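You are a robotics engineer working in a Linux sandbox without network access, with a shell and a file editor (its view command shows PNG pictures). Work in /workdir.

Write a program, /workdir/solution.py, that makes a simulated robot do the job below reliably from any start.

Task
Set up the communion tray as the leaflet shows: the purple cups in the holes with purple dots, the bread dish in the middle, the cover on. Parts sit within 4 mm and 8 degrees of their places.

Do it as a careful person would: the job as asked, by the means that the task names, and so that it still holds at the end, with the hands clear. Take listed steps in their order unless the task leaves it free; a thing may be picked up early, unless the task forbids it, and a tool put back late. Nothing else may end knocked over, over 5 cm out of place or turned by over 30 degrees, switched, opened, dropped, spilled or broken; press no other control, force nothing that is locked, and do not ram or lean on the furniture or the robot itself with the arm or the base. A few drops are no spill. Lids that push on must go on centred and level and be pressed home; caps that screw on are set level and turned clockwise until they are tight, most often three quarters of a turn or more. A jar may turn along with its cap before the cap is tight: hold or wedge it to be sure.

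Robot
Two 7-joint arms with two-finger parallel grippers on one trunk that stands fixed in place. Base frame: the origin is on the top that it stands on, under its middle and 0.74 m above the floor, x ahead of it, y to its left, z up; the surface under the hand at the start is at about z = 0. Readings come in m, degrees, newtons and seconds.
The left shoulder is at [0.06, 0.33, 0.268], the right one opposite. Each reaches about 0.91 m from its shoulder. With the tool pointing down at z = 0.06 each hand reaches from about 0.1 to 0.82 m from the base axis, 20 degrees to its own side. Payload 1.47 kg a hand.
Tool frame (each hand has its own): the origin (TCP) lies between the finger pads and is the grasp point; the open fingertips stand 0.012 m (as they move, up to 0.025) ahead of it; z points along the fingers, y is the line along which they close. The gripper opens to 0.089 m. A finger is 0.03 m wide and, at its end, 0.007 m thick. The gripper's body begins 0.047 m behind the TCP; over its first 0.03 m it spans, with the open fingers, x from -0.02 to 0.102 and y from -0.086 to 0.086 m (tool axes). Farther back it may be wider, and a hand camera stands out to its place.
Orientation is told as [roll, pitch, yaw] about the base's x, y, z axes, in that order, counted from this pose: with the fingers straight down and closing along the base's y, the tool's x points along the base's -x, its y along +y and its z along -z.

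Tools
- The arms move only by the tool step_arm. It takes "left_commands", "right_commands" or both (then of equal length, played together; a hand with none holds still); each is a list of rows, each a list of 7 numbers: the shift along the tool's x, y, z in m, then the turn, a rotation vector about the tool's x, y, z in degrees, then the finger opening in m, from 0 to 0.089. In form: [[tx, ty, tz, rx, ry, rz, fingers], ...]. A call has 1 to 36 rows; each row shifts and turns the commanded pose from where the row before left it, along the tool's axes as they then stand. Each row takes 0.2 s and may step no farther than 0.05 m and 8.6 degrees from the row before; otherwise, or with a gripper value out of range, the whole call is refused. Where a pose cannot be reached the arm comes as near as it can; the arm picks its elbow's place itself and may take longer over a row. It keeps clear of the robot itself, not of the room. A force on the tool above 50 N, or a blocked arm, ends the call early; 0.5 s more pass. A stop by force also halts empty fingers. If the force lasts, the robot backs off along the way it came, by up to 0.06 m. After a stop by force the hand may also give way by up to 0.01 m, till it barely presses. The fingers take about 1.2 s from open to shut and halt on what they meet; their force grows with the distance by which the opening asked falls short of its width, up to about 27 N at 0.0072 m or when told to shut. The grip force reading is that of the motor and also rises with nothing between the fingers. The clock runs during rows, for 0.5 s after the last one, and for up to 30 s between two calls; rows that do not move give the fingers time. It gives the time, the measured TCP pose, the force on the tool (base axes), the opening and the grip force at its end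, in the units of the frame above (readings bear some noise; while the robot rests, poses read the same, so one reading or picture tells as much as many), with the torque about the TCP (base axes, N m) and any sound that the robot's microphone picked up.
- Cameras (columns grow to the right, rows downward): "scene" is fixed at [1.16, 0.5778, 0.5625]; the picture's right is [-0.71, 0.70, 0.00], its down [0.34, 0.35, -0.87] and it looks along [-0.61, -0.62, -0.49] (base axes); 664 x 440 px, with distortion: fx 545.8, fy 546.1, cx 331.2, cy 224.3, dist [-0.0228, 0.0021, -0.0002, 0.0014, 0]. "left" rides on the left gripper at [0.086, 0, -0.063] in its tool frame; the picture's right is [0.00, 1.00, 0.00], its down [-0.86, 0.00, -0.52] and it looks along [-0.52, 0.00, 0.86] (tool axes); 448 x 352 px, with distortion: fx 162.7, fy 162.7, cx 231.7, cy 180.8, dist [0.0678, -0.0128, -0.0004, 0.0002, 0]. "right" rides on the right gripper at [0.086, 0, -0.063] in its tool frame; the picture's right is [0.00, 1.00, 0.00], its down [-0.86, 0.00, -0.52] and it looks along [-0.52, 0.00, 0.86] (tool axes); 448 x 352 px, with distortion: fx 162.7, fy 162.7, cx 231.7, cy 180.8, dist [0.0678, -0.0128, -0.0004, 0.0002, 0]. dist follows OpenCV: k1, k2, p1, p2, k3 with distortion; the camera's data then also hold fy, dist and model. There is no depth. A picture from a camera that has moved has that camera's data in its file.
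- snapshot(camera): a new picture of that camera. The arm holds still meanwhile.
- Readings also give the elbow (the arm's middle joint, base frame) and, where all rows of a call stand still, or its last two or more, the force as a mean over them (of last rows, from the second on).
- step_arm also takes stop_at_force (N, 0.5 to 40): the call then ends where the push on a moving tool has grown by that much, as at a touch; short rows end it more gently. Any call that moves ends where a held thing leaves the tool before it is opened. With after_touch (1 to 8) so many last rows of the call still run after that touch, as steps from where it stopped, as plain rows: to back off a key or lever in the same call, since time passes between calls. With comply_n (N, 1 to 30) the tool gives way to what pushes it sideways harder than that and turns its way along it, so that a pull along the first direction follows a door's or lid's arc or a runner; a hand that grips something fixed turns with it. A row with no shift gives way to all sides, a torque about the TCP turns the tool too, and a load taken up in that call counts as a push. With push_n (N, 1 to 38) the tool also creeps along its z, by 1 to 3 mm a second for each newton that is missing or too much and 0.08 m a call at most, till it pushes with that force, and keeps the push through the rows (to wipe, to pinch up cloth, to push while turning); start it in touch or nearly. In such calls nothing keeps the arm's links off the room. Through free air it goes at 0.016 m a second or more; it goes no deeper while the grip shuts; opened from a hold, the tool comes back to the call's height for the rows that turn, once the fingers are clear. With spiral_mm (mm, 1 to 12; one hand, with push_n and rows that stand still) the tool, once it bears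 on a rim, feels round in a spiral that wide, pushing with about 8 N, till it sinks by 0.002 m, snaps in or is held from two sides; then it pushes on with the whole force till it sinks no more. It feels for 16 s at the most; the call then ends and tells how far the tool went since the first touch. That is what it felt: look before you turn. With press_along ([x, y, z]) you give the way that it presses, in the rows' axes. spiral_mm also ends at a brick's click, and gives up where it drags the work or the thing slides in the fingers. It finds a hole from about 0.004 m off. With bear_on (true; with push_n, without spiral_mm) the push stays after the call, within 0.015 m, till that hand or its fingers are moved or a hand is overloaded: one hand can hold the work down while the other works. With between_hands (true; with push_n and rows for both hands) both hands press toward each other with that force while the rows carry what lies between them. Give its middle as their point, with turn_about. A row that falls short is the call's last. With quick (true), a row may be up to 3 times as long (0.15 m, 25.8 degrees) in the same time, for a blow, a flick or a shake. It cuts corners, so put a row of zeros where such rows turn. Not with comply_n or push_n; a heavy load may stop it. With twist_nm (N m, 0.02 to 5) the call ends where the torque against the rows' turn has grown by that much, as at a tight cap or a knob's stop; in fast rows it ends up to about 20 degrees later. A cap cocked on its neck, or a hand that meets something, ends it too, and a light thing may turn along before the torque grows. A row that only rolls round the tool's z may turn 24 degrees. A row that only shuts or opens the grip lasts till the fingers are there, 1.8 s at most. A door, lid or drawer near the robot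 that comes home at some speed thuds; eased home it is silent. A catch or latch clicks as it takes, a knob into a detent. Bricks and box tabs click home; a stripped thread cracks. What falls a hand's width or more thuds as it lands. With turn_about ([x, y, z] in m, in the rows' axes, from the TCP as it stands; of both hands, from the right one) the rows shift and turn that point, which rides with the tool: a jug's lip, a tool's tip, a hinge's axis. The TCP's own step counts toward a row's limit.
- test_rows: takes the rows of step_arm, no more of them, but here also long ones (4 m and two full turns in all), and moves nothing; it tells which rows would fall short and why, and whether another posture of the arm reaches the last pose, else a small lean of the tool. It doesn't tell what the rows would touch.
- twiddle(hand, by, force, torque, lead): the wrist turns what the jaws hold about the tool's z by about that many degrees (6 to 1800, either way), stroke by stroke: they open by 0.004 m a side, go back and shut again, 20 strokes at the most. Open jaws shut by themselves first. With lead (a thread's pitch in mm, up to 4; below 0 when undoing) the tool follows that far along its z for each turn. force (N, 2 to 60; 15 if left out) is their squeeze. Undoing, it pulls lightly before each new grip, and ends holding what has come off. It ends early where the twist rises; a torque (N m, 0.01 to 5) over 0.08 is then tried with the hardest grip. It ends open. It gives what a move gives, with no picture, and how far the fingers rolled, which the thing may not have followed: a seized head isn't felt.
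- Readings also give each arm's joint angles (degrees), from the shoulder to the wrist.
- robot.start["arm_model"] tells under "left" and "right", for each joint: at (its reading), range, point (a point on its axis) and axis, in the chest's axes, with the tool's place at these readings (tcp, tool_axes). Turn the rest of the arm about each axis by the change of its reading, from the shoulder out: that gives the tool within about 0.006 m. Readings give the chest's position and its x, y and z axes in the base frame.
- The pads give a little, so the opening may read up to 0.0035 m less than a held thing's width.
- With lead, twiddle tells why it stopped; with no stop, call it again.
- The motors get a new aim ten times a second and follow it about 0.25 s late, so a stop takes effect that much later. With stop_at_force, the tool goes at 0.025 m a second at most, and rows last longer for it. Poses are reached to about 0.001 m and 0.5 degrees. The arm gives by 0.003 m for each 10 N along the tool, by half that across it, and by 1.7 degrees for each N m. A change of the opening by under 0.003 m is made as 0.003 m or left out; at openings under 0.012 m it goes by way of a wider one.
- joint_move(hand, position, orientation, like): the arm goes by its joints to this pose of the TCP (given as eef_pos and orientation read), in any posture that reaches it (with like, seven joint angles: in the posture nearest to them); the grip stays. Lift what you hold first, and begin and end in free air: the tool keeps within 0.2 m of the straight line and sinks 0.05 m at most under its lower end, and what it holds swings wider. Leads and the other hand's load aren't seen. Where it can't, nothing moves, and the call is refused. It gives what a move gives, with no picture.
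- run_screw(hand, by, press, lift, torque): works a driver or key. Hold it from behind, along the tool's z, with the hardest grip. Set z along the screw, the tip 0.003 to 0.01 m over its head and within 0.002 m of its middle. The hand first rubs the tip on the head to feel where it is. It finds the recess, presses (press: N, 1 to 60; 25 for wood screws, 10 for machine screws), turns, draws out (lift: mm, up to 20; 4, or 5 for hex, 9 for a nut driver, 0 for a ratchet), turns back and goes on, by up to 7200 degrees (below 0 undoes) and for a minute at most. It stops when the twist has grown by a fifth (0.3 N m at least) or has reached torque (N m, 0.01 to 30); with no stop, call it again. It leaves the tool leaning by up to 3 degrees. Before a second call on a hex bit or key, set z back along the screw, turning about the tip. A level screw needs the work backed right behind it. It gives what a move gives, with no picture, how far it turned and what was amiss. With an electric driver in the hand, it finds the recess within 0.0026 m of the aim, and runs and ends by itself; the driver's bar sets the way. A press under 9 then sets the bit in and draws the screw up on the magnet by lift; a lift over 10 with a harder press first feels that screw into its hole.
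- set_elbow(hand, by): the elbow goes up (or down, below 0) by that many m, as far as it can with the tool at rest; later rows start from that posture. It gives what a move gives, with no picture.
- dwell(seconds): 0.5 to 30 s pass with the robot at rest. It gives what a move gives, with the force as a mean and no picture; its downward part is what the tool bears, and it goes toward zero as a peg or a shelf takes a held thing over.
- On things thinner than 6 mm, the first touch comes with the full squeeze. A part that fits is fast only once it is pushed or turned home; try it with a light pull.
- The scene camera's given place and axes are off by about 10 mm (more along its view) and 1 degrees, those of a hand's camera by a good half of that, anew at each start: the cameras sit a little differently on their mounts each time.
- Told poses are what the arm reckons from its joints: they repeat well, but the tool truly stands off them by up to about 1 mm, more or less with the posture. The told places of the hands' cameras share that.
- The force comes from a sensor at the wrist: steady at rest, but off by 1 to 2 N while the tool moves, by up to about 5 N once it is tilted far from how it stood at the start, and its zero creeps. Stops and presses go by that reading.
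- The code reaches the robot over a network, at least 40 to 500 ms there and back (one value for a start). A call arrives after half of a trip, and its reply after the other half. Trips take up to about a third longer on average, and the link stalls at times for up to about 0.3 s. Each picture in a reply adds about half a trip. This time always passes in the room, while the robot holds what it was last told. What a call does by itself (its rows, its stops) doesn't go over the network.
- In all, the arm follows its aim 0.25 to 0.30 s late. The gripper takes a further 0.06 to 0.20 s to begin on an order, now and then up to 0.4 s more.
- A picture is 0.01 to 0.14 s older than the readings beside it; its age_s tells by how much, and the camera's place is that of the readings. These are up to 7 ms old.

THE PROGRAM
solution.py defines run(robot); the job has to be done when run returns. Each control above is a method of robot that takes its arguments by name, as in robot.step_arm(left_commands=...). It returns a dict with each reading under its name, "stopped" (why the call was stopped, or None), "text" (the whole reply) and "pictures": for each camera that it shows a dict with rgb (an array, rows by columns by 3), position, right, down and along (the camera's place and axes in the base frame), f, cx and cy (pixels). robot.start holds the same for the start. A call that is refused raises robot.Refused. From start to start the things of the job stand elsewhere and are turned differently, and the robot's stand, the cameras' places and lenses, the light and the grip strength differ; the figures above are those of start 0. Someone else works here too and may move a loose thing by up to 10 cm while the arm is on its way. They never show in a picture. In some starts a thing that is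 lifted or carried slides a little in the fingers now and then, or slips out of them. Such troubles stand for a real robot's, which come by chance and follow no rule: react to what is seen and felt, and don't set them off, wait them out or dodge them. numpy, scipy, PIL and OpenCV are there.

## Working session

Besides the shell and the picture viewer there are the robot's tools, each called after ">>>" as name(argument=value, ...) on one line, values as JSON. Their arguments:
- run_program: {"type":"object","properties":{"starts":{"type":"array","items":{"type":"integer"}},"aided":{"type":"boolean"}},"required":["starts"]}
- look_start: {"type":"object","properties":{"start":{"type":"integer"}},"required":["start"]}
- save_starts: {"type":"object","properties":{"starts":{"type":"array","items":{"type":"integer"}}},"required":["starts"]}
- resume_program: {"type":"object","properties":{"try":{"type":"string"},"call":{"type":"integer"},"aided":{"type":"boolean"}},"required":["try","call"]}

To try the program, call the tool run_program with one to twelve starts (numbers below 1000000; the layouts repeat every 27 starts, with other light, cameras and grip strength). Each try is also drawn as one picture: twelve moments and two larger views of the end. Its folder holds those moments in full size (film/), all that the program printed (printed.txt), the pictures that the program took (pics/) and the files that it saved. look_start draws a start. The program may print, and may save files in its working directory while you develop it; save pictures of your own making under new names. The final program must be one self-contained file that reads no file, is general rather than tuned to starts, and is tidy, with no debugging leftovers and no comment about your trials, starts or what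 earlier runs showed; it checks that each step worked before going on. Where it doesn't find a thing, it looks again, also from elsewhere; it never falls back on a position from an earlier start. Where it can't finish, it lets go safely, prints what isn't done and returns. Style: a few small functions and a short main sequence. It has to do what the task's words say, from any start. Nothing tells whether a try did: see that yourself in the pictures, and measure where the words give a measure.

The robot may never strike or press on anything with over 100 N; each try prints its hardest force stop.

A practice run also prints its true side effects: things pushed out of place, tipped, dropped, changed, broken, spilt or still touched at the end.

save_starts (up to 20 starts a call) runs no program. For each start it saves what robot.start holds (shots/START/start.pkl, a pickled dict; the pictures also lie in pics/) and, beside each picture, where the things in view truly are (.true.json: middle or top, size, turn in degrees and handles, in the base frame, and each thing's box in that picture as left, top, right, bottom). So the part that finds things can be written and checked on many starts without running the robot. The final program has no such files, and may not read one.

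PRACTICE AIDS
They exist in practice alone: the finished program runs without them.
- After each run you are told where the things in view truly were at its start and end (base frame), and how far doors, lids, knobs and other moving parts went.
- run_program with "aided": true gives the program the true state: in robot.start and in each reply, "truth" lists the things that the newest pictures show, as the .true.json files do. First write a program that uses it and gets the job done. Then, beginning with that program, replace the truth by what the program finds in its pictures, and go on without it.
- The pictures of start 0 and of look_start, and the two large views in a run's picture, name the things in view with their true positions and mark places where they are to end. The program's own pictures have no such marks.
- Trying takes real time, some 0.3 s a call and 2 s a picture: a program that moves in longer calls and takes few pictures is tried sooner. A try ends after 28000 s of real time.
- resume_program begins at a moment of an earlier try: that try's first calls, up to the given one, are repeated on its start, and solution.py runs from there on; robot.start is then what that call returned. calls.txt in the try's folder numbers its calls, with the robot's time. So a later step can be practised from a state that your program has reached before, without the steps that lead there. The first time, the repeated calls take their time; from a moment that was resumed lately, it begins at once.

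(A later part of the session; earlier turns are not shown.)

```bash
cd /workdir; cat dev/mk.sh; wc -l dev/s*.py; cat dev/s1_geo.py dev/s3_arm.py
```

```text
cd /workdir/dev
if [ "$1" = final ]; then cat s1_geo.py s2_vis.py s3_arm.py s4_job.py > ../solution.py; else cat s1_geo.py s2_vis.py s3_arm.py s4_job.py log.py > ../solution.py; fi
if [ "$1" = drop ]; then sed -i "s/^_DROPS = .*#INJECT/_DROPS = $2/" ../solution.py; fi
python3 -m py_compile ../solution.py && wc -l ../solution.py; rm -rf ../__pycache__
  241 dev/s1_geo.py
  256 dev/s2_vis.py
  225 dev/s3_arm.py
  467 dev/s4_job.py
   11 dev/sheet.py
    8 dev/st.py
 1208 total
"""Sets up the communion tray: insert, purple cups, white cups, bread dish, cover.

Things are found by matching their outlines to the edges in the pictures of the hands' cameras.
Lengths are in metres and angles in degrees.
"""
import itertools
from contextlib import suppress
from dataclasses import dataclass, replace

import cv2
import numpy as np
from scipy import ndimage
from scipy.spatial.transform import Rotation

UP = np.array([0.0, 0.0, 1.0])
FLAT = np.array([1.0, 1.0, 0.0])
LEVEL = np.eye(3)
DOWN_TOOL = np.diag([-1.0, 1.0, -1.0])


# ---------------------------------------------------------------- geometry

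def length(v):
    return np.sqrt(np.einsum("...i,...i", v, v))


def apart(a, b):
    return length((a - b) * FLAT)


def unit(v):
    return v / np.maximum(length(v), 1e-12)[..., None]


def heading(degrees):
    a = np.radians(degrees)
    return np.stack([np.cos(a), np.sin(a), 0 * a], -1)


def bearing(v):
    return np.degrees(np.arctan2(v[1], v[0]))


def spin(turn):
    return Rotation.from_rotvec(turn, degrees=True).as_matrix()


def swing(axis):
    """Rotation vector of the shortest turn that takes the vertical to this axis."""
    across = np.cross(UP, axis)
    return unit(across + [1e-9, 0, 0]) * np.degrees(np.arctan2(length(across), axis[2]))


def tool_axes(yaw, lean=(0, 0, 0)):
    return spin(lean) @ spin(UP * yaw) @ DOWN_TOOL


def at_height(point, z):
    return np.array([point[0], point[1], z])


# ---------------------------------------------------------------- the parts

def circle(radius, height, count, centre=(0, 0)):
    """Points and tangents of a level circle, as an array of count by 2 by 3."""
    angles = np.arange(count) * 360 / count
    return np.stack([at_height(centre, height) + radius * heading(angles), heading(angles + 90)], 1)


def segment(start, end, count):
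    points = np.linspace(start, end, count + 2)[1:-1]
    return np.stack([points, 0 * points + unit(np.subtract(end, start))], 1)


def seen_through(mouth, eye, ring):
    """The part of a ring inside a vessel that shows through its mouth."""
    points = ring[:, 0]
    crossing = points - (eye - points) * points[:, 2:] / (eye[2] - points[:, 2:])
    return ring[(length(crossing) < mouth) & (eye[2] > 0)]


def cone_outline(foot, rim, height, eye):
    limit = rim + (rim - foot) / height * eye[2]
    rings = (circle(rim, 0, 40), eye[2] > 0), (circle(foot, -height, 24), eye[2] < -height)
    lines = [ring[(unit(ring[:, 0] * FLAT) @ eye > limit) | end_on] for ring, end_on in rings]
    if length(eye * FLAT) > abs(limit):
        for side in (1, -1):
            out = heading(bearing(eye) + side * np.degrees(np.arccos(limit / length(eye * FLAT))))
            lines.append(segment(*[rim * out, foot * out - height * UP][::-side], 12))
    return lines


def cup_outline(eye):
    return cone_outline(0.0105, 0.0155, 0.038, eye)


def dish_outline(eye):
    return cone_outline(0.0217, 0.0267, 0.032, eye) + [seen_through(0.026, eye, circle(0.0215, -0.03, 32))]


def tray_outline(eye):
    return [circle(0.097, 0, 100), circle(0.0938, 0, 50)]


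def empty_tray_outline(eye):
    return tray_outline(eye) + [seen_through(0.093, eye, circle(0.088, depth, 50)) for depth in (-0.01, -0.025)]


def insert_outline(eye, filled=()):
    holes = [circle(0.015, 0.021, 24, HOLES[hole]) if hole in filled else
             circle(0.018, 0, 28, HOLES[hole]) if hole in PURPLE_HOLES else
             circle(0.0138, 0, 20, HOLES[hole]) for hole in range(12)]
    return [circle(0.0925, 0, 72)] + holes + [circle(0.0069, 0, 12, 0.6 * HOLES[hole]) for hole in PURPLE_HOLES]


def cross_outline(eye):
    return [CROSS]


def cover_outline(eye):
    skirt, foot = circle(0.1022, -0.0845, 120), circle(0.1022, -0.094, 120)
    outside = unit(skirt[:, 0] * FLAT) @ eye - 0.1022
    return [foot[outside > 0], skirt[(outside <= 0) & (-outside < eye[2] + 0.0845)], CROSS]


CROSS = np.vstack([line for x, y in itertools.product((1, -1), (0.0046, -0.0046))
                   for line in (segment([0.005 * x, y, -0.004], [0.018 * x, y, -0.004], 7),
                                segment([0, y, 0.01], [0.0046 * x, y, 0.01], 2),
                                segment([0.018 * x, 0, -0.004], [0.018 * x, y, -0.004], 2))])


def leeway(shift, height, tilt, yaw=0, swell=0):
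    """Likely errors: the shifts along and the turns about x, y and z, and the pixels by which the outline swells."""
    return shift, shift, height, tilt, tilt, yaw, swell


@dataclass(frozen=True)
class Kind:
    """A kind of part. Its frame has z along its axis and the origin where the fingers pinch it."""
    name: str
    outline: object     # the lines that an eye at a given place sees
    slack: tuple        # how far its pose may be off from a first guess
    foot: float         # depth of the foot under the origin
    discs: tuple        # (height, radius) of discs that enclose it
    width: float = 0    # gap of the fingers that hold it
    hold: float = 0     # height of the TCP over the origin when it is held
    seat: float = 0     # height of the origin over the table when it sits in its place
    entry: float = 0    # how deep it goes into its place

    @property
    def radius(self):
        return max(radius for _, radius in self.discs)


HOLES = np.vstack([0.07 * heading(30.0 * np.arange(12)), 0 * UP])
MIDDLE = 12
PURPLE_HOLES = [0, 3, 6, 9]
WHITE_HOLES = [hole for hole in range(12) if hole not in PURPLE_HOLES]
MAT = 0.006

TRAY = Kind("tray", tray_outline, leeway(0.004, 0.0003, 0), 0.028, ((0, 0.098),))
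EMPTY_TRAY = replace(TRAY, outline=empty_tray_outline)
INSERT = Kind("insert", insert_outline, leeway(0.01, 0.01, 2, 5), 0.003,
              ((0, 0.093), (0.016, 0.028)), 0.054, 0.023, 0.021, 0.01)
CUP = Kind("cup", cup_outline, leeway(0.004, 0.003, 1.5, 10, 1), 0.038,
           ((0, 0.016), (-0.016, 0.014), (-0.032, 0.012)), 0.03, 0.011, 0.042, 0.017)
DISH = Kind("bread dish", dish_outline, leeway(0.004, 0.004, 25, 0, 1), 0.032,
            ((0, 0.028), (-0.032, 0.024)), 0.054, 0.008, 0.053, 0.016)
COVER = Kind("cover", cover_outline, leeway(0.004, 0.002, 2, 10), 0.094,
             ((0.01, 0.019), (-0.038, 0.07), (-0.052, 0.09), (-0.066, 0.103)), 0.0095, 0, 0.115, 0.007)


@dataclass(eq=False)
class Part:
    kind: Kind
    pos: np.ndarray
    axes: np.ndarray
    colour: str = None

    def moved(self, shift, turn=(0, 0, 0)):
        return replace(self, pos=self.pos + shift, axes=spin(turn) @ self.axes)

    def rocked(self, shift):
        """The part tipped about its foot, so that its origin shifts that far."""
        return self.moved(shift, swing(shift + self.kind.foot * UP))

    def drawn_as(self, outline):
        return replace(self, kind=replace(self.kind, outline=outline))

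    def point(self, local):
        return self.pos + local @ self.axes.T

    def lines(self, eye):
        return np.vstack(self.kind.outline((eye - self.pos) @ self.axes))

    @property
    def axis(self):
        return self.axes[:, 2]

    @property
    def tilt(self):
        return length(swing(self.axis))

    @property
    def slack(self):
        loose = self.tilt > {CUP: 10, DISH: 10, COVER: 4}.get(self.kind, 180)
        return leeway(0.004, 0.004, 15, 15, self.kind.slack[6]) if loose else self.kind.slack

    @property
    def middle(self):
        return self.pos - self.axis * self.kind.foot / 2

    @property
    def discs(self):
        """Rows of x, y, top and radius of upright cylinders that enclose the part."""
        lift = length(self.axis * FLAT)
        return [[*(self.point(height * UP) + lift * radius * UP), radius] for height, radius in self.kind.discs]

    @property
    def lowest(self):
        ends = (0, self.kind.radius), (-self.kind.foot, self.kind.discs[-1][1])
        return min(self.point(height * UP)[2] - length(self.axis * FLAT) * radius for height, radius in ends)

    def span(self, direction):
        """The gap of fingers that close on the part in this direction."""
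        return self.kind.foot if abs(self.axis @ direction) > 0.7 else self.kind.width


def resting(kind, ground, yaw=0, colour=None):
    return Part(kind, UP * (ground + kind.foot), spin(UP * yaw), colour)


def toppled(kind, ground, tilt, colour=None):
    """A round part with this tilt on this ground, leaning in every direction."""
    parts = [Part(kind, 0 * UP, spin(tilt * heading(yaw)), colour) for yaw in range(0, 360, 15 if tilt % 180 else 360)]
    return [part.moved((ground - part.lowest) * UP) for part in parts]


def lodged(kind, height, tilts):
    """A round part with its middle at this height and any of these tilts, leaning in every direction."""
    return [part.moved(height * UP - part.middle) for tilt in tilts for part in toppled(kind, 0, tilt)]


# ---------------------------------------------------------------- arms

CLEAR = 0.15        # at this height of the TCP an empty hand passes over everything
WRIST = 0.247       # how far the wrist lies behind the TCP
YAWS = np.arange(40, 286, 7.5)


class Mishap(Exception):
    """Something did not go as planned; the step is tried again after a new look."""


class Arm:
    def __init__(self, robot, readings, name):
        self.robot, self.readings, self.name = robot, readings, name
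        self.side = 1 if name == "left" else -1
        self.shoulder = np.array([0.06, 0.33 * self.side, 0.268])
        self.opening, self.held, self.grey, self.calibrated = 0.089, None, np.zeros(2), False
        picture = readings["pictures"][name]
        self.mount = self.told_mount = np.r_[(picture["position"] - self.pos) @ told_axes(picture), 0, 0, 0]

    @property
    def pos(self):
        return np.array(self.readings[self.name + "_eef_pos"])

    @property
    def axes(self):
        angles = self.readings[self.name + "_orientation"]
        return Rotation.from_euler("xyz", angles, degrees=True).as_matrix() @ DOWN_TOOL

    @property
    def gap(self):
        return self.readings[self.name + "_finger_gap"]

    @property
    def joints(self):
        return self.readings[self.name + "_joint angles"]

    @property
    def azimuth(self):
        return -self.side * bearing(self.pos - self.shoulder)

    def roll_for(self, yaw):
        """The angle of the last joint that gives the upright tool this yaw."""
        return self.azimuth + self.side * yaw - 180

    def reaches(self, tcp, axes):
        """Whether this pose is well within reach. The right upper arm must also stay above the leaflet."""
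        way = (tcp - WRIST * axes[:, 2] - self.shoulder) @ axes
        wrist = axes @ (way - 0.076 * unit(way * FLAT))
        bend = np.degrees(np.arccos(np.clip((length(wrist) ** 2 - 0.041) / (0.595 * length(wrist)), -1, 1)))
        dip_limit = 56 + 0.4 * max(bearing(wrist), 0) if self.side < 0 else 180
        return length(wrist) < 0.63 and length(swing(wrist)) - bend < dip_limit

    def wrapped(self, yaw):
        return self.side * ((self.side * yaw + 30) % 360 - 30)

    def yaw_and_lean(self, axes):
        lean = swing(-axes[:, 2])
        return self.wrapped(bearing(-spin(-lean) @ axes[:, 0])), lean

    def rows(self, pos, axes, stride):
        (yaw0, lean0), (yaw1, lean1) = self.yaw_and_lean(self.axes), self.yaw_and_lean(axes)
        yaw0 += 360 * self.side * round((self.joints[6] - self.roll_for(yaw0)) / 360)
        count = int(max(length(pos - self.pos) / stride, (abs(yaw1 - yaw0) + length(lean1 - lean0)) / 8)) + 1
        way = [tool_axes(yaw0 + share * (yaw1 - yaw0), lean0 + share * (lean1 - lean0))
               for share in np.linspace(0, 1, count + 1)]
        return [[*((pos - self.pos) @ before / count).tolist(),
                 *Rotation.from_matrix(before.T @ after).as_rotvec(degrees=True).tolist(), self.opening]
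                for before, after in zip(way, way[1:])]

    def call(self, control, **arguments):
        """Runs one of the robot's controls, keeps its readings and returns why it was stopped, if it was."""
        try:
            self.readings.update(control(**arguments))
        except self.robot.Refused as refusal:
            raise Mishap(f"the {self.name} arm refuses to move ({refusal})") from refusal
        return self.readings["stopped"]

    def step(self, rows, **options):
        """Plays the rows and returns why they were stopped, if they were."""
        for first in range(0, len(rows), 36):
            if self.call(self.robot.step_arm, **{self.name + "_commands": rows[first:first + 36]}, **options):
                break
        if self.held and self.gap < self.opening + 0.002:
            name, self.held = self.held.kind.name, None
            raise Mishap(f"the {name} is not between the fingers")
        return self.readings["stopped"]

    def move(self, pos, axes=None, exact=False):
        start, axes = (self.pos, self.axes), self.axes if axes is None else axes
        for _ in range(3):
            if self.step(self.rows(pos, axes, 0.04)):
                self.step(self.rows(*start, 0.02))
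                raise Mishap(f"the {self.name} arm was stopped")
            if not exact or length(self.pos - pos) < 0.003:
                return
        raise Mishap(f"the {self.name} arm does not get to its place")

    def feel(self, pos, force=3):
        """Moves slowly and tells whether the hand met something on the way."""
        return bool(self.step(self.rows(pos, self.axes, 0.004), stop_at_force=force))

    def grip(self, opening):
        self.opening = float(opening)
        self.step([[0, 0, 0, 0, 0, 0, self.opening]] * 2)

    def rise(self, height):
        if self.pos[2] < height - 0.01:
            self.move(at_height(self.pos, height))

    def travel(self, pos, axes):
        """Rises to the height of this place, or to a clear height, and goes across to it."""
        self.rise(min(pos[2], CLEAR + 0.05 * bool(self.held)))
        self.move(pos, axes)
        self.raise_elbow()

    def raise_elbow(self):
        """Brings an elbow that has drifted to one side back over the shoulder."""
        drifted = abs(self.joints[2]) > np.clip(55 - self.joints[1], 15, 50) or abs(self.joints[4]) > 70
        if drifted and not self.held and self.pos[2] > CLEAR - 0.01:
            posture = [self.azimuth, 10, 0, 115, 0, 60, self.roll_for(self.yaw_and_lean(self.axes)[0])]
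            with suppress(Mishap):
                self.call(self.robot.joint_move, hand=self.name, position=self.pos.tolist(),
                          orientation=self.readings[self.name + "_orientation"], like=posture)

    def park(self):
        place = np.array([0.47, 0.46 * self.side, 0.26])
        if length(self.pos - place) > 0.02:
            self.travel(place, tool_axes(180))

    def snap(self):
        return View(self, self.robot.snapshot(camera=self.name)["pictures"][self.name])

    def look(self, point, height=CLEAR, yaw=180, tilt=0, offset=(0.06, 0)):
        """Takes a picture with the point at this offset from the fingers' line, without folding the arm tightly."""
        axes = tool_axes(self.side * yaw) @ spin([0, tilt, 0])
        aside = point - axes[:, :2] @ offset
        tcp = aside + axes[:, 2] * (height - aside[2]) / axes[2, 2]
        outward = (tcp - WRIST * axes[:, 2] - self.shoulder) * FLAT
        self.travel(tcp + unit(outward) * max(0.355 - length(outward), 0), axes)
        return self.snap()

    def lookouts(self, near):
        """Points to look at on this arm's half of the table, beginning near the given one."""
        grid = [np.array([x, y * self.side, 0]) for x in (0.45, 0.57, 0.68) for y in (-0.08, 0.08, 0.25, 0.45)]
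        return sorted((point for point in [near, *grid] if self.reaches(at_height(point, CLEAR), DOWN_TOOL)),
                      key=lambda point: apart(point, near))

    def note_grip(self, part):
        """Keeps the part's pose in the tool's frame."""
        self.held = replace(part, pos=(part.pos - self.pos) @ self.axes, axes=self.axes.T @ part.axes)

    def close_on(self, part):
        span = part.span(self.axes[:, 1])
        self.note_grip(part)
        self.held.pos[1] = round(self.held.axis[1]) * span / 2
        self.grip(max(span - 0.007, 0))
        if self.gap > span + 0.005:
            raise Mishap(f"the {part.kind.name} sits askew between the fingers")

    def check_grip(self, doubt):
        """Takes a picture and measures in it how the part has slid between the fingers; in doubt, more freely."""
        view, part, reaches = self.snap(), self.in_hand(), (5, 4, 3, 2, 2, 1.5)
        swell = part.kind.slack[6]
        slack = leeway(0, 0.003, 0, 0, swell) if part.kind in (CUP, DISH) else (0.002, 0.0005, 0.003, 0.5, 5, 1, swell)
        found = fit([view], part, slack, reaches, self.axes)
        if doubt or support([view], found) < 0.3:
            starts = [part.moved(slid * self.axes[:, 2], self.axes @ way * 6) for way in AROUND for slid in (0, 0.005)]
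            found = best_fit([view], starts, (0.001, 0.0003, 0.003, 3, 5, 1, swell), reaches, self.axes)
        self.note_grip(found)
        return view

    def in_hand(self):
        return replace(self.held, pos=self.pos + self.axes @ self.held.pos, axes=self.axes @ self.held.axes)

    def pose_for(self, goal, yaw):
        """The TCP and tool axes that have the held part upright with its origin at the goal."""
        axes = tool_axes(yaw, -swing(tool_axes(yaw) @ self.held.axis))
        return goal - axes @ self.held.pos, axes

    def let_go(self, margin=0.012):
        self.held = None
        self.grip(self.gap + margin)

    def withdraw(self):
        self.rise(max(CLEAR, self.pos[2] + 0.06))


def hand_points(opening):
    """Points on the surface of the fingers, the gripper and the wrist, in the tool's frame."""
    fingers = [(x, side * (opening / 2 + out), z) for x in (-0.015, 0, 0.015) for side in (1, -1)
               for out, z in ((0, 0.023), (0.007, 0.023), (0.013, 0), (0.028, -0.022), (0.042, -0.045))]
    body = itertools.product(np.linspace(-0.02, 0.102, 5), np.linspace(-0.086, 0.086, 7), [-0.047])
    wrist = itertools.product([-0.065], (-0.04, 0, 0.04), np.arange(-0.09, -0.3, -0.03))
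    return np.array([*fingers, *body, *wrist])


def grasps(arm, part, handy_yaw):
    """The tool's poses that can take the part, the handiest first. For a far part the hand leans outward."""
    leans = np.outer(range(0, 31, 3), np.cross(unit((part.pos - arm.shoulder) * FLAT), UP))
    stretch = next((lean for lean in leans if arm.reaches(part.pos + 0.01 * UP, tool_axes(0, lean))), leans[-1])
    if part.tilt > 35:
        over, lean = part.pos + (0.0125 + 0.0145 * min(part.axis[2], 0) ** 2) * spin(stretch) @ UP, stretch
        along, across = part.axis * FLAT, np.cross(UP, part.axis)
        ways = [(over - back * along, turn) for turn in (180, 0) for back in (0.003, 0.014)]
        ways += [(over - part.kind.foot / 2 * along + aside * across, turn)
                 for aside in (0, 0.007, -0.007) for turn in (90, 270) if 70 < part.tilt < 110]
        ways = [(tcp, arm.wrapped(bearing(part.axis) + turn)) for tcp, turn in ways]
        ways.sort(key=lambda way: max(abs(heading(way[1]) @ stretch), 14))
    else:
        yaws = [yaw for yaw in arm.side * YAWS if abs(heading(yaw) @ stretch) < 6.5]
        if part.kind in (INSERT, COVER):
            yaws = arm.wrapped(bearing(part.axes[:, 0]) + np.arange(0, 360, 90 if part.kind is INSERT else 180))
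        lean = stretch + swing(part.axis) * (part.tilt > 7)
        ways = [(part.point(part.kind.hold * UP), yaw) for yaw in sorted(yaws, key=lambda yaw: abs(yaw - handy_yaw))]
    return [(tcp, tool_axes(yaw, lean)) for tcp, yaw in ways if YAWS[0] <= arm.side * yaw <= YAWS[-1]]


def clearance(points, parts):
    """The least distance of the points from the parts, beside them or above them."""
    discs = np.array([disc for part in parts for disc in part.discs] + [[9, 9, 0, 0]])
    offsets = points[:, None] - discs[:, :3]
    return np.maximum(length(offsets[..., :2]) - discs[:, 3], offsets[..., 2]).min()
```

```bash
cd /workdir; cat dev/s4_job.py
```

```text
# ---------------------------------------------------------------- finding things

STOCK = {(CUP, "purple"): 4, (CUP, "white"): 8, (DISH, "gold"): 1, (COVER, "gold"): 1}
GUESSES = {INSERT: [resting(INSERT, ground, yaw)
                    for ground in np.arange(-0.012, 0.04, 0.01) for yaw in range(0, 90, 6)],
           COVER: [guess for ground in (MAT, 0.021) for tilt in (0, 5, 10, 15)
                   for guess in toppled(COVER, ground, tilt, "gold")],
           TRAY: [resting(TRAY, 0)],
           EMPTY_TRAY: [resting(EMPTY_TRAY, 0)]}
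ON_TABLE = [(toppled(kind, MAT / 2, tilt), count) for kind, tilt, count in
            ((CUP, 0, 16), (CUP, 84, 40), (CUP, 180, 6), (DISH, 0, 4), (DISH, 81, 4), (DISH, 180, 2), (COVER, 0, 3))]
ON_TRAY = [(lodged(kind, height, tilts), count)
           for kind, heights, count in ((CUP, (0.032, 0.04, 0.048, 0.057), 8), (DISH, (0.044, 0.052, 0.06), 1))
           for height in heights for tilts in ((0, 20), (40, 55), (70, 85, 100, 115))]


def find(arm, kind, near, plausible=lambda part: True):
    """Looks around, from near a point outward, until a large part is seen. The cover's tilt takes two pictures."""
    for point in arm.lookouts(near):
        chart = Map([arm.look(point, 0.2, offset=(0.02, side)) for side in ((-0.05, 0.05) if kind is COVER else [0])])
        fits = [chart.polished(guess) for _, guess in chart.ranked(chart.spot(GUESSES[kind], 3))]
        for score, part in sorted(fits, key=lambda pair: -pair[0]):
            if score > 0.5 and plausible(part) and part.colour in (None, colour_of(chart.views, part)):
                return part


def needed(found, name):
    if not found:
        raise Mishap(f"the {name} is not to be seen")
    return found


def calibrate(arm, insert):
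    """Finds how the camera sits on the hand, and its colour cast, from all round the insert."""
    views = []
    for yaw, tilt, aside in ((180, 0, 0), (180, 0, 0.11), (200, 0, -0.07), (265, 18, 0), (220, 0, 0.06),
                             (150, -15, 0), (100, 20, 0), (55, 0, 0), (120, 0, 0.06)):
        views.append(arm.look(insert.pos, 0.145, yaw, tilt, (0.03, aside * arm.side)))
        insert = fit(views, insert, leeway(0.02, 0.02, 2, 5), (9, 7, 5, 4, 3, 2, 2), mount_slack=[0.01] * 3 + [1] * 3)
        if support(views[-1:], insert) < 0.5:
            arm.mount = arm.told_mount
            raise Mishap("the insert is not where it was")
    steel = insert.point(0.7 * HOLES[WHITE_HOLES])
    arm.grey = np.median(np.vstack([sample(view.hue, view.project(steel)) for view in views]), 0)
    arm.calibrated = True
    return insert


def two_views(arm, part):
    ahead = 0.06 if part.kind in (CUP, DISH) else 0.035
    height = max(CLEAR + 0.01, part.pos[2] + 0.06)
    return [arm.look(part.middle, height, offset=(ahead, side)) for side in (-0.04, 0.04)]


def inspect(views, part):
    """Measures a part anew in pictures of the place where it should be."""
    chart = Map(views)
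    score, found = chart.polished(chart.ranked([part] + chart.nearby([part], 0.025))[0][1])
    if score < (0.35 if part.tilt > 20 else 0.42) or part.colour not in (None, colour_of(views, found)):
        raise Mishap(f"the {part.kind.name} is not where it was")
    return found


def occupant(views, seat):
    """What is seen in a part's seat, upright or jammed askew, with the support for its rim."""
    rim = seat.drawn_as(lambda eye: [circle(0.495 * seat.kind.width, 0, 40)])
    tipped = [rim.moved(0.006 * way, swing(0.006 * way + 0.02 * UP)) for way in AROUND[1:]]
    part = fit(views, rim, leeway(0.0015, 0.001, 0), (2, 1.5))
    askew = best_fit(views, tipped, leeway(0.0015, 0.001, 4), (3, 2, 1.5))
    if support(views, askew) > max(support(views, part) + 0.2, 0.9 - support(views, part)):
        part = askew
    return support(views, part), replace(part, kind=seat.kind, colour=colour_of(views, part) or seat.colour)


def loose_parts(chart, searches):
    """What may be a cup, the dish or the cover in the pictures, each with its support."""
    for guesses, count in searches:
        for score, part in chart.ranked(chart.spot(guesses, count)):
            if part.kind in (DISH, COVER) and support(facing(chart.views, part), part) > 0.25:
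                score, part = chart.polished(part)
            part.colour = colour_of(facing(chart.views, part), part)
            if score > 0.36 and (part.kind, part.colour) in STOCK:
                yield score, part


def overlap(one, other):
    large = max(one.kind, other.kind, key=lambda kind: kind.radius)
    return apart(one.middle, other.middle) < large.radius + 0.008 * (large is not COVER)


def likeliest(found, known):
    """The best supported finds that don't overlap, as many of each sort as there are besides the known parts."""
    chosen = []
    for _, part in sorted(found, key=lambda pair: (pair[1].kind is CUP, -pair[0])):
        alike = sum((other.kind, other.colour) == (part.kind, part.colour) for other in known + chosen)
        if alike < STOCK[part.kind, part.colour] and not any(overlap(part, other) for other in chosen):
            chosen.append(part)
    return chosen


# ---------------------------------------------------------------- the job

STEPS = {"the insert in the tray": [INSERT],
         "the purple cups in their holes": PURPLE_HOLES,
         "the white cups in their holes": WHITE_HOLES,
         "the bread dish in the middle": [MIDDLE],
         "the cover on": [COVER]}
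SWEEP = [(0.46, 0.1), (0.6, 0.08), (0.7, 0.13), (0.72, 0.3), (0.59, 0.27), (0.46, 0.3),
         (0.46, 0.48), (0.59, 0.46), (0.71, 0.46)]
AHEAD = np.array([0.5, 0, 0])
OVER_RIM = 0.055    # at this height of the TCP the opening fingers pass over the tray's rim


class Job:
    def __init__(self, robot):
        readings = dict(robot.start)
        self.left, self.right = self.arms = [Arm(robot, readings, name) for name in ("left", "right")]
        self.tray = self.insert = None
        self.loose = None       # the parts that are not yet in their places; None while they are not known
        self.seated = {}        # the parts that were seen in their places
        self.proven = set()     # the holes that were seen filled at some time; they need less evidence
        self.homes = {}         # for each kind the tool's pose at which such a part was last taken from the table
        self.leads = {INSERT: (self.right, AHEAD - [0, 0.3, 0]), COVER: (self.left, AHEAD + [0, 0.3, 0])}
        self.fumbles = []       # the tool's poses at which a grasp has failed
        self.ground, self.surveys = {}, 0

    def other(self, arm):
        return self.left if arm is self.right else self.right

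    def use(self, arm):
        self.other(arm).park()
        return arm

    def nearer(self, point):
        return self.left if point[1] > 0 else self.right

    def on_tray(self, part):
        return self.tray is not None and apart(part.middle, self.tray.pos) < 0.085 + part.kind.radius

    def seat(self, hole):
        """The part that belongs into this hole, as it sits there."""
        kind = DISH if hole == MIDDLE else CUP
        colour = "gold" if hole == MIDDLE else "purple" if hole in PURPLE_HOLES else "white"
        return Part(kind, at_height(self.insert.point(HOLES[hole]), kind.seat), LEVEL, colour)

    # ------------------------------------------------------------ looking

    def check_holes(self, views, holes):
        """Sees which of these holes hold their parts. Returns what is askew or in a wrong hole, with its support."""
        misfits = []
        for hole in holes:
            seat = self.seat(hole)
            score, part = occupant([view for view in views if apart(view.eye, seat.pos) > 0.04], seat)
            self.seated.pop(hole, None)
            if score > (0.38 if hole in self.proven else 0.47) and part.tilt < 8 and part.colour == seat.colour:
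                self.seated[hole] = seat
                self.proven.add(hole)
            elif score > 0.47 and (part.kind, part.colour) in STOCK:
                misfits.append((score, part))
        return misfits

    def laden_insert(self):
        return self.insert.drawn_as(lambda eye: insert_outline(eye, self.seated))

    def check_tray(self, arm):
        """Measures the tray and the insert in it and sees which holes hold their parts."""
        tray = needed(find(arm, TRAY, self.tray.pos, lambda part: apart(part.pos, self.tray.pos) < 0.13), "tray")
        yaws = np.array([180, 250, 110]) + 20 * (self.surveys % 3 - 1)
        views = [arm.look(tray.pos, CLEAR + 0.01, yaw, offset=(0.02, 0)) for yaw in yaws]
        insert = self.laden_insert().moved((tray.pos - self.insert.pos) * FLAT)
        starts = [insert.moved(0, turn * UP) for turn in range(-45, 45, 5)]
        self.insert = best_fit(views, starts, leeway(0.002, 0, 0, 3))
        self.tray = fit(views, tray.moved((self.insert.pos - tray.pos) * FLAT), leeway(0.002, 0, 0), (2, 1.5))
        return self.check_holes(views, range(len(HOLES)))

    def plainly_seen(self, views, hole):
        """Whether nothing lies over this hole, or over the cup in it."""
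        views = facing(views, self.seat(hole))
        ring = self.insert.drawn_as(lambda eye: [insert_outline(eye, self.seated)[1 + hole]])
        return support(views, fit(views, ring, leeway(0.001, 0, 0), (2, 1.5))) > 0.68

    def strays(self, arm):
        """What may be a part that has fallen onto the tray, each with its support."""
        views = [arm.look(self.tray.pos, CLEAR + 0.01, yaw, offset=(0.045, side))
                 for yaw in (100, 180, 260) for side in (-0.06, 0.06)]
        uncovered = [self.seat(hole).pos for hole in range(12) if self.plainly_seen(views, hole)]
        return [(score, part) for score, part in loose_parts(Map(views, self.tray.pos), ON_TRAY)
                if score > 0.45 and self.on_tray(part) and part.middle[2] > 0.027
                and all(apart(part.middle, place) > 0.018 for place in uncovered)
                and all(length(part.middle - other.middle) > 0.018 for other in self.filled())]

    def survey(self):
        """Searches the table for the loose parts, each time from somewhat different places."""
        shift, charts, found = 0.03 * heading(137.0 * self.surveys) * (self.surveys > 0), {}, []
        self.surveys += 1
        for arm in (self.right, self.left):
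            self.use(arm)
            if not arm.calibrated:
                calibrate(arm, needed(find(arm, INSERT, self.insert.pos), "insert"))
            charts[arm] = Map([arm.look(np.array([x, y * arm.side, 0]) + shift, 0.18) for x, y in SWEEP])
            found += loose_parts(charts[arm], ON_TABLE)
        misfits = self.check_tray(self.left)
        self.ground = {arm: list(chart.open_ground(self.tray)) for arm, chart in charts.items()}
        found = [(score, part) for score, part in found if apart(part.middle, self.tray.pos) > 0.1] + misfits
        sure = likeliest([(score, part) for score, part in found if score > 0.55], self.filled())
        if len(sure + self.filled()) < sum(STOCK.values()):
            found += self.strays(self.left)
        self.loose = likeliest(found, self.filled())
        self.leads.update({COVER: (self.nearer(part.pos), part.pos) for part in self.loose if part.kind is COVER})

    def filled(self):
        return [part for part in self.seated.values() if part.kind in (CUP, DISH)]

    def sight(self, kind):
        """Finds the insert or the cover, and the hand for it. The search begins where it was last."""
        def beside_or_above_tray(part):
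            return self.tray is None or apart(part.pos, self.tray.pos) > 0.05 or part.pos[2] > kind.seat - 0.008

        first, near = self.leads[kind]
        for arm in (first, self.other(first)):
            part = find(self.use(arm), kind, near, beside_or_above_tray)
            if part:
                self.leads[kind] = arm, part.pos
                return arm, inspect(two_views(arm, part), part) if arm.calibrated else calibrate(arm, part)
        raise Mishap(f"the {kind.name} is not to be seen")

    # ------------------------------------------------------------ handling

    def others(self, part):
        """What stands in the way of a hand that goes for this part."""
        known = (self.loose or []) + self.filled() + [self.on_tray(part) and self.insert or self.tray]
        return [other for other in known if other.kind is not part.kind or apart(other.middle, part.middle) > 0.015]

    def best_grasp(self, arm, part, yaw=180, ignored=()):
        """The room, TCP and axes of the handiest grasp that has room and has not failed, or else of the next best."""
        others, rated = [other for other in self.others(part) if other not in ignored], []
        for tcp, axes in grasps(arm, part, arm.wrapped(yaw)):
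            if part.kind is CUP and self.on_tray(part):
                tcp = at_height(tcp, max(tcp[2], OVER_RIM))
            room = clearance(tcp + hand_points(part.span(axes[:, 1]) + 0.016) @ axes.T, others)
            failed = sum(length(tcp - pos) < 0.008 and axes[:, 0] @ way[:, 0] > 0.85 for pos, way in self.fumbles)
            rated.append((min(room, 0.012 if part.tilt < 35 else 0.003) - 0.004 * failed, tcp, axes))
        return max(rated, key=lambda grasp: grasp[0])

    def pick(self, arm, part, yaw=180):
        self.loose = self.loose and [other for other in self.loose if other is not part]
        views = two_views(arm, part)
        part = inspect(views, part)
        _, tcp, axes = self.best_grasp(arm, part, yaw)
        hover = axes[:, 2] * (0.04 if part.kind is COVER else 0.029)
        arm.opening = part.span(axes[:, 1]) + 0.016
        arm.travel(at_height(tcp, max(CLEAR, tcp[2] + 0.05)), axes)
        arm.move(tcp - hover, axes)
        view = arm.snap()
        seen = fit([*views, view], part, part.slack, (5, 4, 3, 2, 1.5))
        if support([view], seen) < 0.3 or support(views, seen) < 0.3:
            raise Mishap(f"the {part.kind.name} is not where it was")
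        tcp = tcp + seen.pos - part.pos
        arm.move(tcp - hover, axes)
        self.fumbles.append((tcp, axes))
        if arm.feel(tcp):
            if length(arm.pos - tcp) > (0.008 if part.tilt > 35 else 0.004 * self.on_tray(part)):
                raise Mishap(f"the fingers met something on the way to the {part.kind.name}")
            arm.move(arm.pos - 0.003 * axes[:, 2])
        if part.kind in (CUP, DISH) or part.kind not in self.homes or not self.on_tray(part):
            self.homes[part.kind] = arm.pos, arm.axes
        arm.close_on(replace(seen, axes=LEVEL) if seen.kind is CUP and seen.tilt < 5 else seen)
        self.fumbles.pop()

    def carry(self, arm, tcp, axes):
        """Takes the held part over a place, with its foot clear of what lies on the way."""
        hang = arm.pos[2] - arm.in_hand().pos[2] + arm.held.kind.foot
        way = np.linspace(arm.pos, tcp, 30)
        tops = [top for other in (self.loose or []) + self.filled() for x, y, top, radius in other.discs
                if apart(way, np.array([x, y, 0])).min() < radius + max(0.06, arm.held.kind.radius)]
        arm.travel(at_height(tcp, max([0.05, *tops]) + 0.012 + hang), axes)

    def place(self, arm, goal, yaw):
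        """Lowers the held part into its place; goal(view) gives that place as a picture shows it."""
        kind = arm.held.kind
        self.carry(arm, *arm.pose_for(goal(None), yaw))
        for count, nudge in enumerate(((0, 0), (0, 0), (0.002, 0), (-0.002, 0), (0, 0.002), (0, -0.002))):
            tcp, axes = arm.pose_for(goal(None), yaw)
            arm.move(tcp + UP * (0.048 if kind is CUP else kind.entry + 0.018), axes)
            view = arm.check_grip(doubt=count > 0)
            tcp, axes = arm.pose_for(goal(view), yaw)
            tcp += axes[:, :2] @ nudge
            arm.move(tcp + UP * (kind.entry + 0.012), axes, exact=True)
            arm.move(tcp + UP * (kind.entry + 0.005), axes)
            if arm.feel(tcp - 0.008 * UP) and arm.pos[2] - tcp[2] < 0.55 * kind.entry:
                if kind is CUP:
                    arm.move(at_height(arm.pos, max(arm.pos[2], OVER_RIM)))
                arm.let_go()
                return arm.withdraw()
        raise Mishap(f"the {kind.name} does not go into its place")

    def put_back(self, arm):
        tcp, axes = self.homes[arm.held.kind]
        self.carry(arm, tcp, axes)
        arm.move(tcp + 0.015 * UP, axes)
        arm.feel(tcp - 0.008 * UP)
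        arm.let_go()
        arm.withdraw()

    def free_spot(self, arm, part, lean):
        """A bare place for the part, and a yaw at which the hand has room to lean outward there."""
        others, ring, rated = self.others(part) + [self.tray], circle(0.04, 0.01, 12)[:, 0], []
        centre = AHEAD + [0, 0.33 * arm.side, 0]
        ground = [(spot, margin) for spot, margin in self.ground[arm] if spot[0] > 0.42 and arm.side * spot[1] > 0.15]
        for yaw in arm.side * np.array([55, 68, 80, 92]):
            axes = tool_axes(yaw) @ spin([0, lean, 0])
            hand = np.vstack([hand_points(0.06) @ axes.T + 0.043 * UP, ring])
            rated += [(min(margin, 0.045) + 2 * min(clearance(spot + hand, others), 0.02) - 0.04 * apart(spot, centre),
                       spot, yaw) for spot, margin in ground if arm.reaches(spot + [0.03, 0, 0], axes)]
        return max(needed(rated, "free place"), key=lambda entry: entry[0])[1:]

    def shift(self, arm, part):
        """Moves a part to a free place. A lying one is tipped up so far that it rocks onto its foot."""
        spot, yaw = self.free_spot(arm, part, 66 * (part.tilt > 35))
        self.pick(arm, part)
        slope = np.degrees(np.arctan2(arm.held.axis[0], -arm.held.axis[2])) % 360
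        lean = np.clip(slope - (18 if slope < 100 else 84), 0, 66) if slope < 200 else 0
        axes = tool_axes(yaw) @ spin([0, lean, 0]) if part.tilt > 35 else arm.pose_for(spot, yaw)[1]
        down = replace(part, pos=axes @ arm.held.pos, axes=axes @ arm.held.axes)
        tcp = spot - down.middle * FLAT - down.lowest * UP
        self.carry(arm, tcp, tool_axes(yaw))
        arm.move(arm.pos, axes)
        arm.move(tcp + 0.012 * UP, axes, exact=True)
        arm.feel(tcp - 0.012 * UP)
        down = arm.in_hand()
        arm.let_go(0.024)
        arm.move(arm.pos - 0.04 * axes[:, 2] + 0.025 * UP)
        arm.travel(at_height(arm.pos, CLEAR), tool_axes(yaw))
        if down.tilt < 35:
            down = replace(part, pos=at_height(down.point(-part.kind.foot * UP), spot[2] + part.kind.foot), axes=LEVEL)
        self.loose = None if self.on_tray(part) else self.loose + [down]

    def ready(self, parts):
        """The part that is easiest to take. If it lies, is hemmed in or has strayed, that is mended instead."""
        rooms = {part: self.best_grasp(self.nearer(part.pos), part)[0] for part in parts}
        part = max(parts, key=lambda part: (rooms[part] > 0.001, part.tilt < 35, round(min(rooms[part], 0.01), 3),
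                                            self.nearer(part.pos).pos[2] < 0.25, -apart(part.pos, self.tray.pos)))
        arm = self.use(self.nearer(part.pos))
        near = [other for other in self.others(part)
                if other.kind in (CUP, DISH) and apart(other.middle, part.middle) < 0.07]
        if rooms[part] < 0.001 and self.best_grasp(arm, part, ignored=near)[0] > rooms[part] + 0.001:
            self.shift(arm, min(near, key=lambda other: apart(other.middle, part.middle)))
        elif part.tilt > 35 or self.on_tray(part):
            self.shift(arm, part)
        else:
            return part

    # ------------------------------------------------------------ the steps

    def follow(self, hole, view):
        """The place of the part in this hole, corrected by a picture if there is one."""
        if view:
            starts = [self.laden_insert().moved(0.003 * way) for way in AROUND]
            insert = best_fit([view], starts, leeway(0.002, 0, 0, 1), (3, 2, 1.5))
            if support([view], insert) < 0.3:
                raise Mishap("the tray is not where it was")
            self.insert = insert
        return self.seat(hole).pos

    def fill(self, holes):
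        """Takes one step toward filling these holes, which are for parts of one sort."""
        sort = self.seat(holes[0])
        parts = [part for part in self.loose if part.kind is sort.kind and part.colour == sort.colour]
        part = self.ready(needed(parts, f"next {sort.colour} {sort.kind.name}"))
        if part:
            arm = self.nearer(part.pos)
            hole = max(holes, key=lambda hole: arm.side * self.seat(hole).pos[1])
            across = bearing(self.insert.axes @ HOLES[hole]) + 90
            yaw = arm.side * (85 + (arm.side * across - 85) % 180)
            self.pick(arm, part, yaw)
            self.place(arm, lambda view: self.follow(hole, view), yaw)
            self.check_holes([arm.snap()], [hole])
            if hole not in self.seated:
                raise Mishap(f"the {part.kind.name} does not sit in its place")

    def sits(self, part):
        """Whether the insert or the cover sits centred, level and square on the tray."""
        period, yaw = (90, 0) if part.kind is INSERT else (180, 90)
        askew = (bearing(part.axes[:, 0]) - yaw + period / 2) % period - period / 2
        return (apart(part.point(-part.kind.foot * UP), self.tray.pos) < 0.004 and part.tilt < 2.5
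                and abs(part.pos[2] - part.kind.seat) < 0.004 and abs(askew) < 6)

    def set_on_tray(self, kind):
        """Takes one step toward having the insert or the cover in its place."""
        arm, part = self.sight(kind)
        if not self.on_tray(part):
            if kind is INSERT:
                tray = needed(find(arm, EMPTY_TRAY, AHEAD), "tray")
                self.tray = inspect(two_views(arm, tray), tray)
            else:
                self.check_tray(arm)
                if len(self.filled()) < len(HOLES):
                    raise Mishap("a part has left its place")
            self.pick(arm, part)
            self.place(arm, lambda view: at_height(self.tray.pos, kind.seat), 180 if kind is INSERT else 90 * arm.side)
            self.leads[kind] = arm, self.tray.pos
        elif self.sits(part):
            self.seated[kind] = part
            if kind is INSERT:
                self.insert = resting(INSERT, kind.seat - kind.foot, bearing(part.axes[:, 0])).moved(part.pos * FLAT)
        else:
            print(f"The {kind.name} does not sit right and is taken off again.")
            self.pick(arm, part)
            self.put_back(arm)

    def open_steps(self):
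        """The steps that are not done, each with its empty places."""
        steps = {name: [place for place in places if place not in self.seated] for name, places in STEPS.items()}
        return {name: places for name, places in steps.items() if places}

    def advance(self):
        places = next(iter(self.open_steps().values()))
        if places[0] in (INSERT, COVER):
            self.set_on_tray(places[0])
        elif self.loose is None:
            self.survey()
        elif strays := [part for part in self.loose if self.on_tray(part)]:
            self.ready(strays)
        else:
            self.fill(places)

    def recover(self):
        """Puts back what a hand still holds, lifts the hands and forgets where the loose parts are."""
        for arm in self.arms:
            if arm.held:
                self.put_back(arm)
            arm.rise(0.2)
        self.loose = None

    def finish(self):
        """Sets down what could not be put back and takes the hands away."""
        for arm in self.arms:
            if arm.held:
                arm.feel(at_height(arm.pos, 0.02))
                arm.let_go()
                arm.withdraw()
            arm.park()


def attempt(action):
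    """Does the action and tells whether it went as planned."""
    try:
        action()
        return True
    except Mishap as mishap:
        print(f"Not as planned: {mishap}.")
        return False


def run(robot):
    job = Job(robot)
    attempt(job.right.park)
    progress = patience = 0
    while job.open_steps() and patience < 20:
        if not attempt(job.advance) and not any(attempt(job.recover) for _ in range(3)):
            break
        patience = 0 if len(job.seated) > progress else patience + 1
        progress = max(progress, len(job.seated))
    attempt(job.finish)
    print("Not done: " + "; ".join(job.open_steps()) if job.open_steps() else "The tray is set up.")
```

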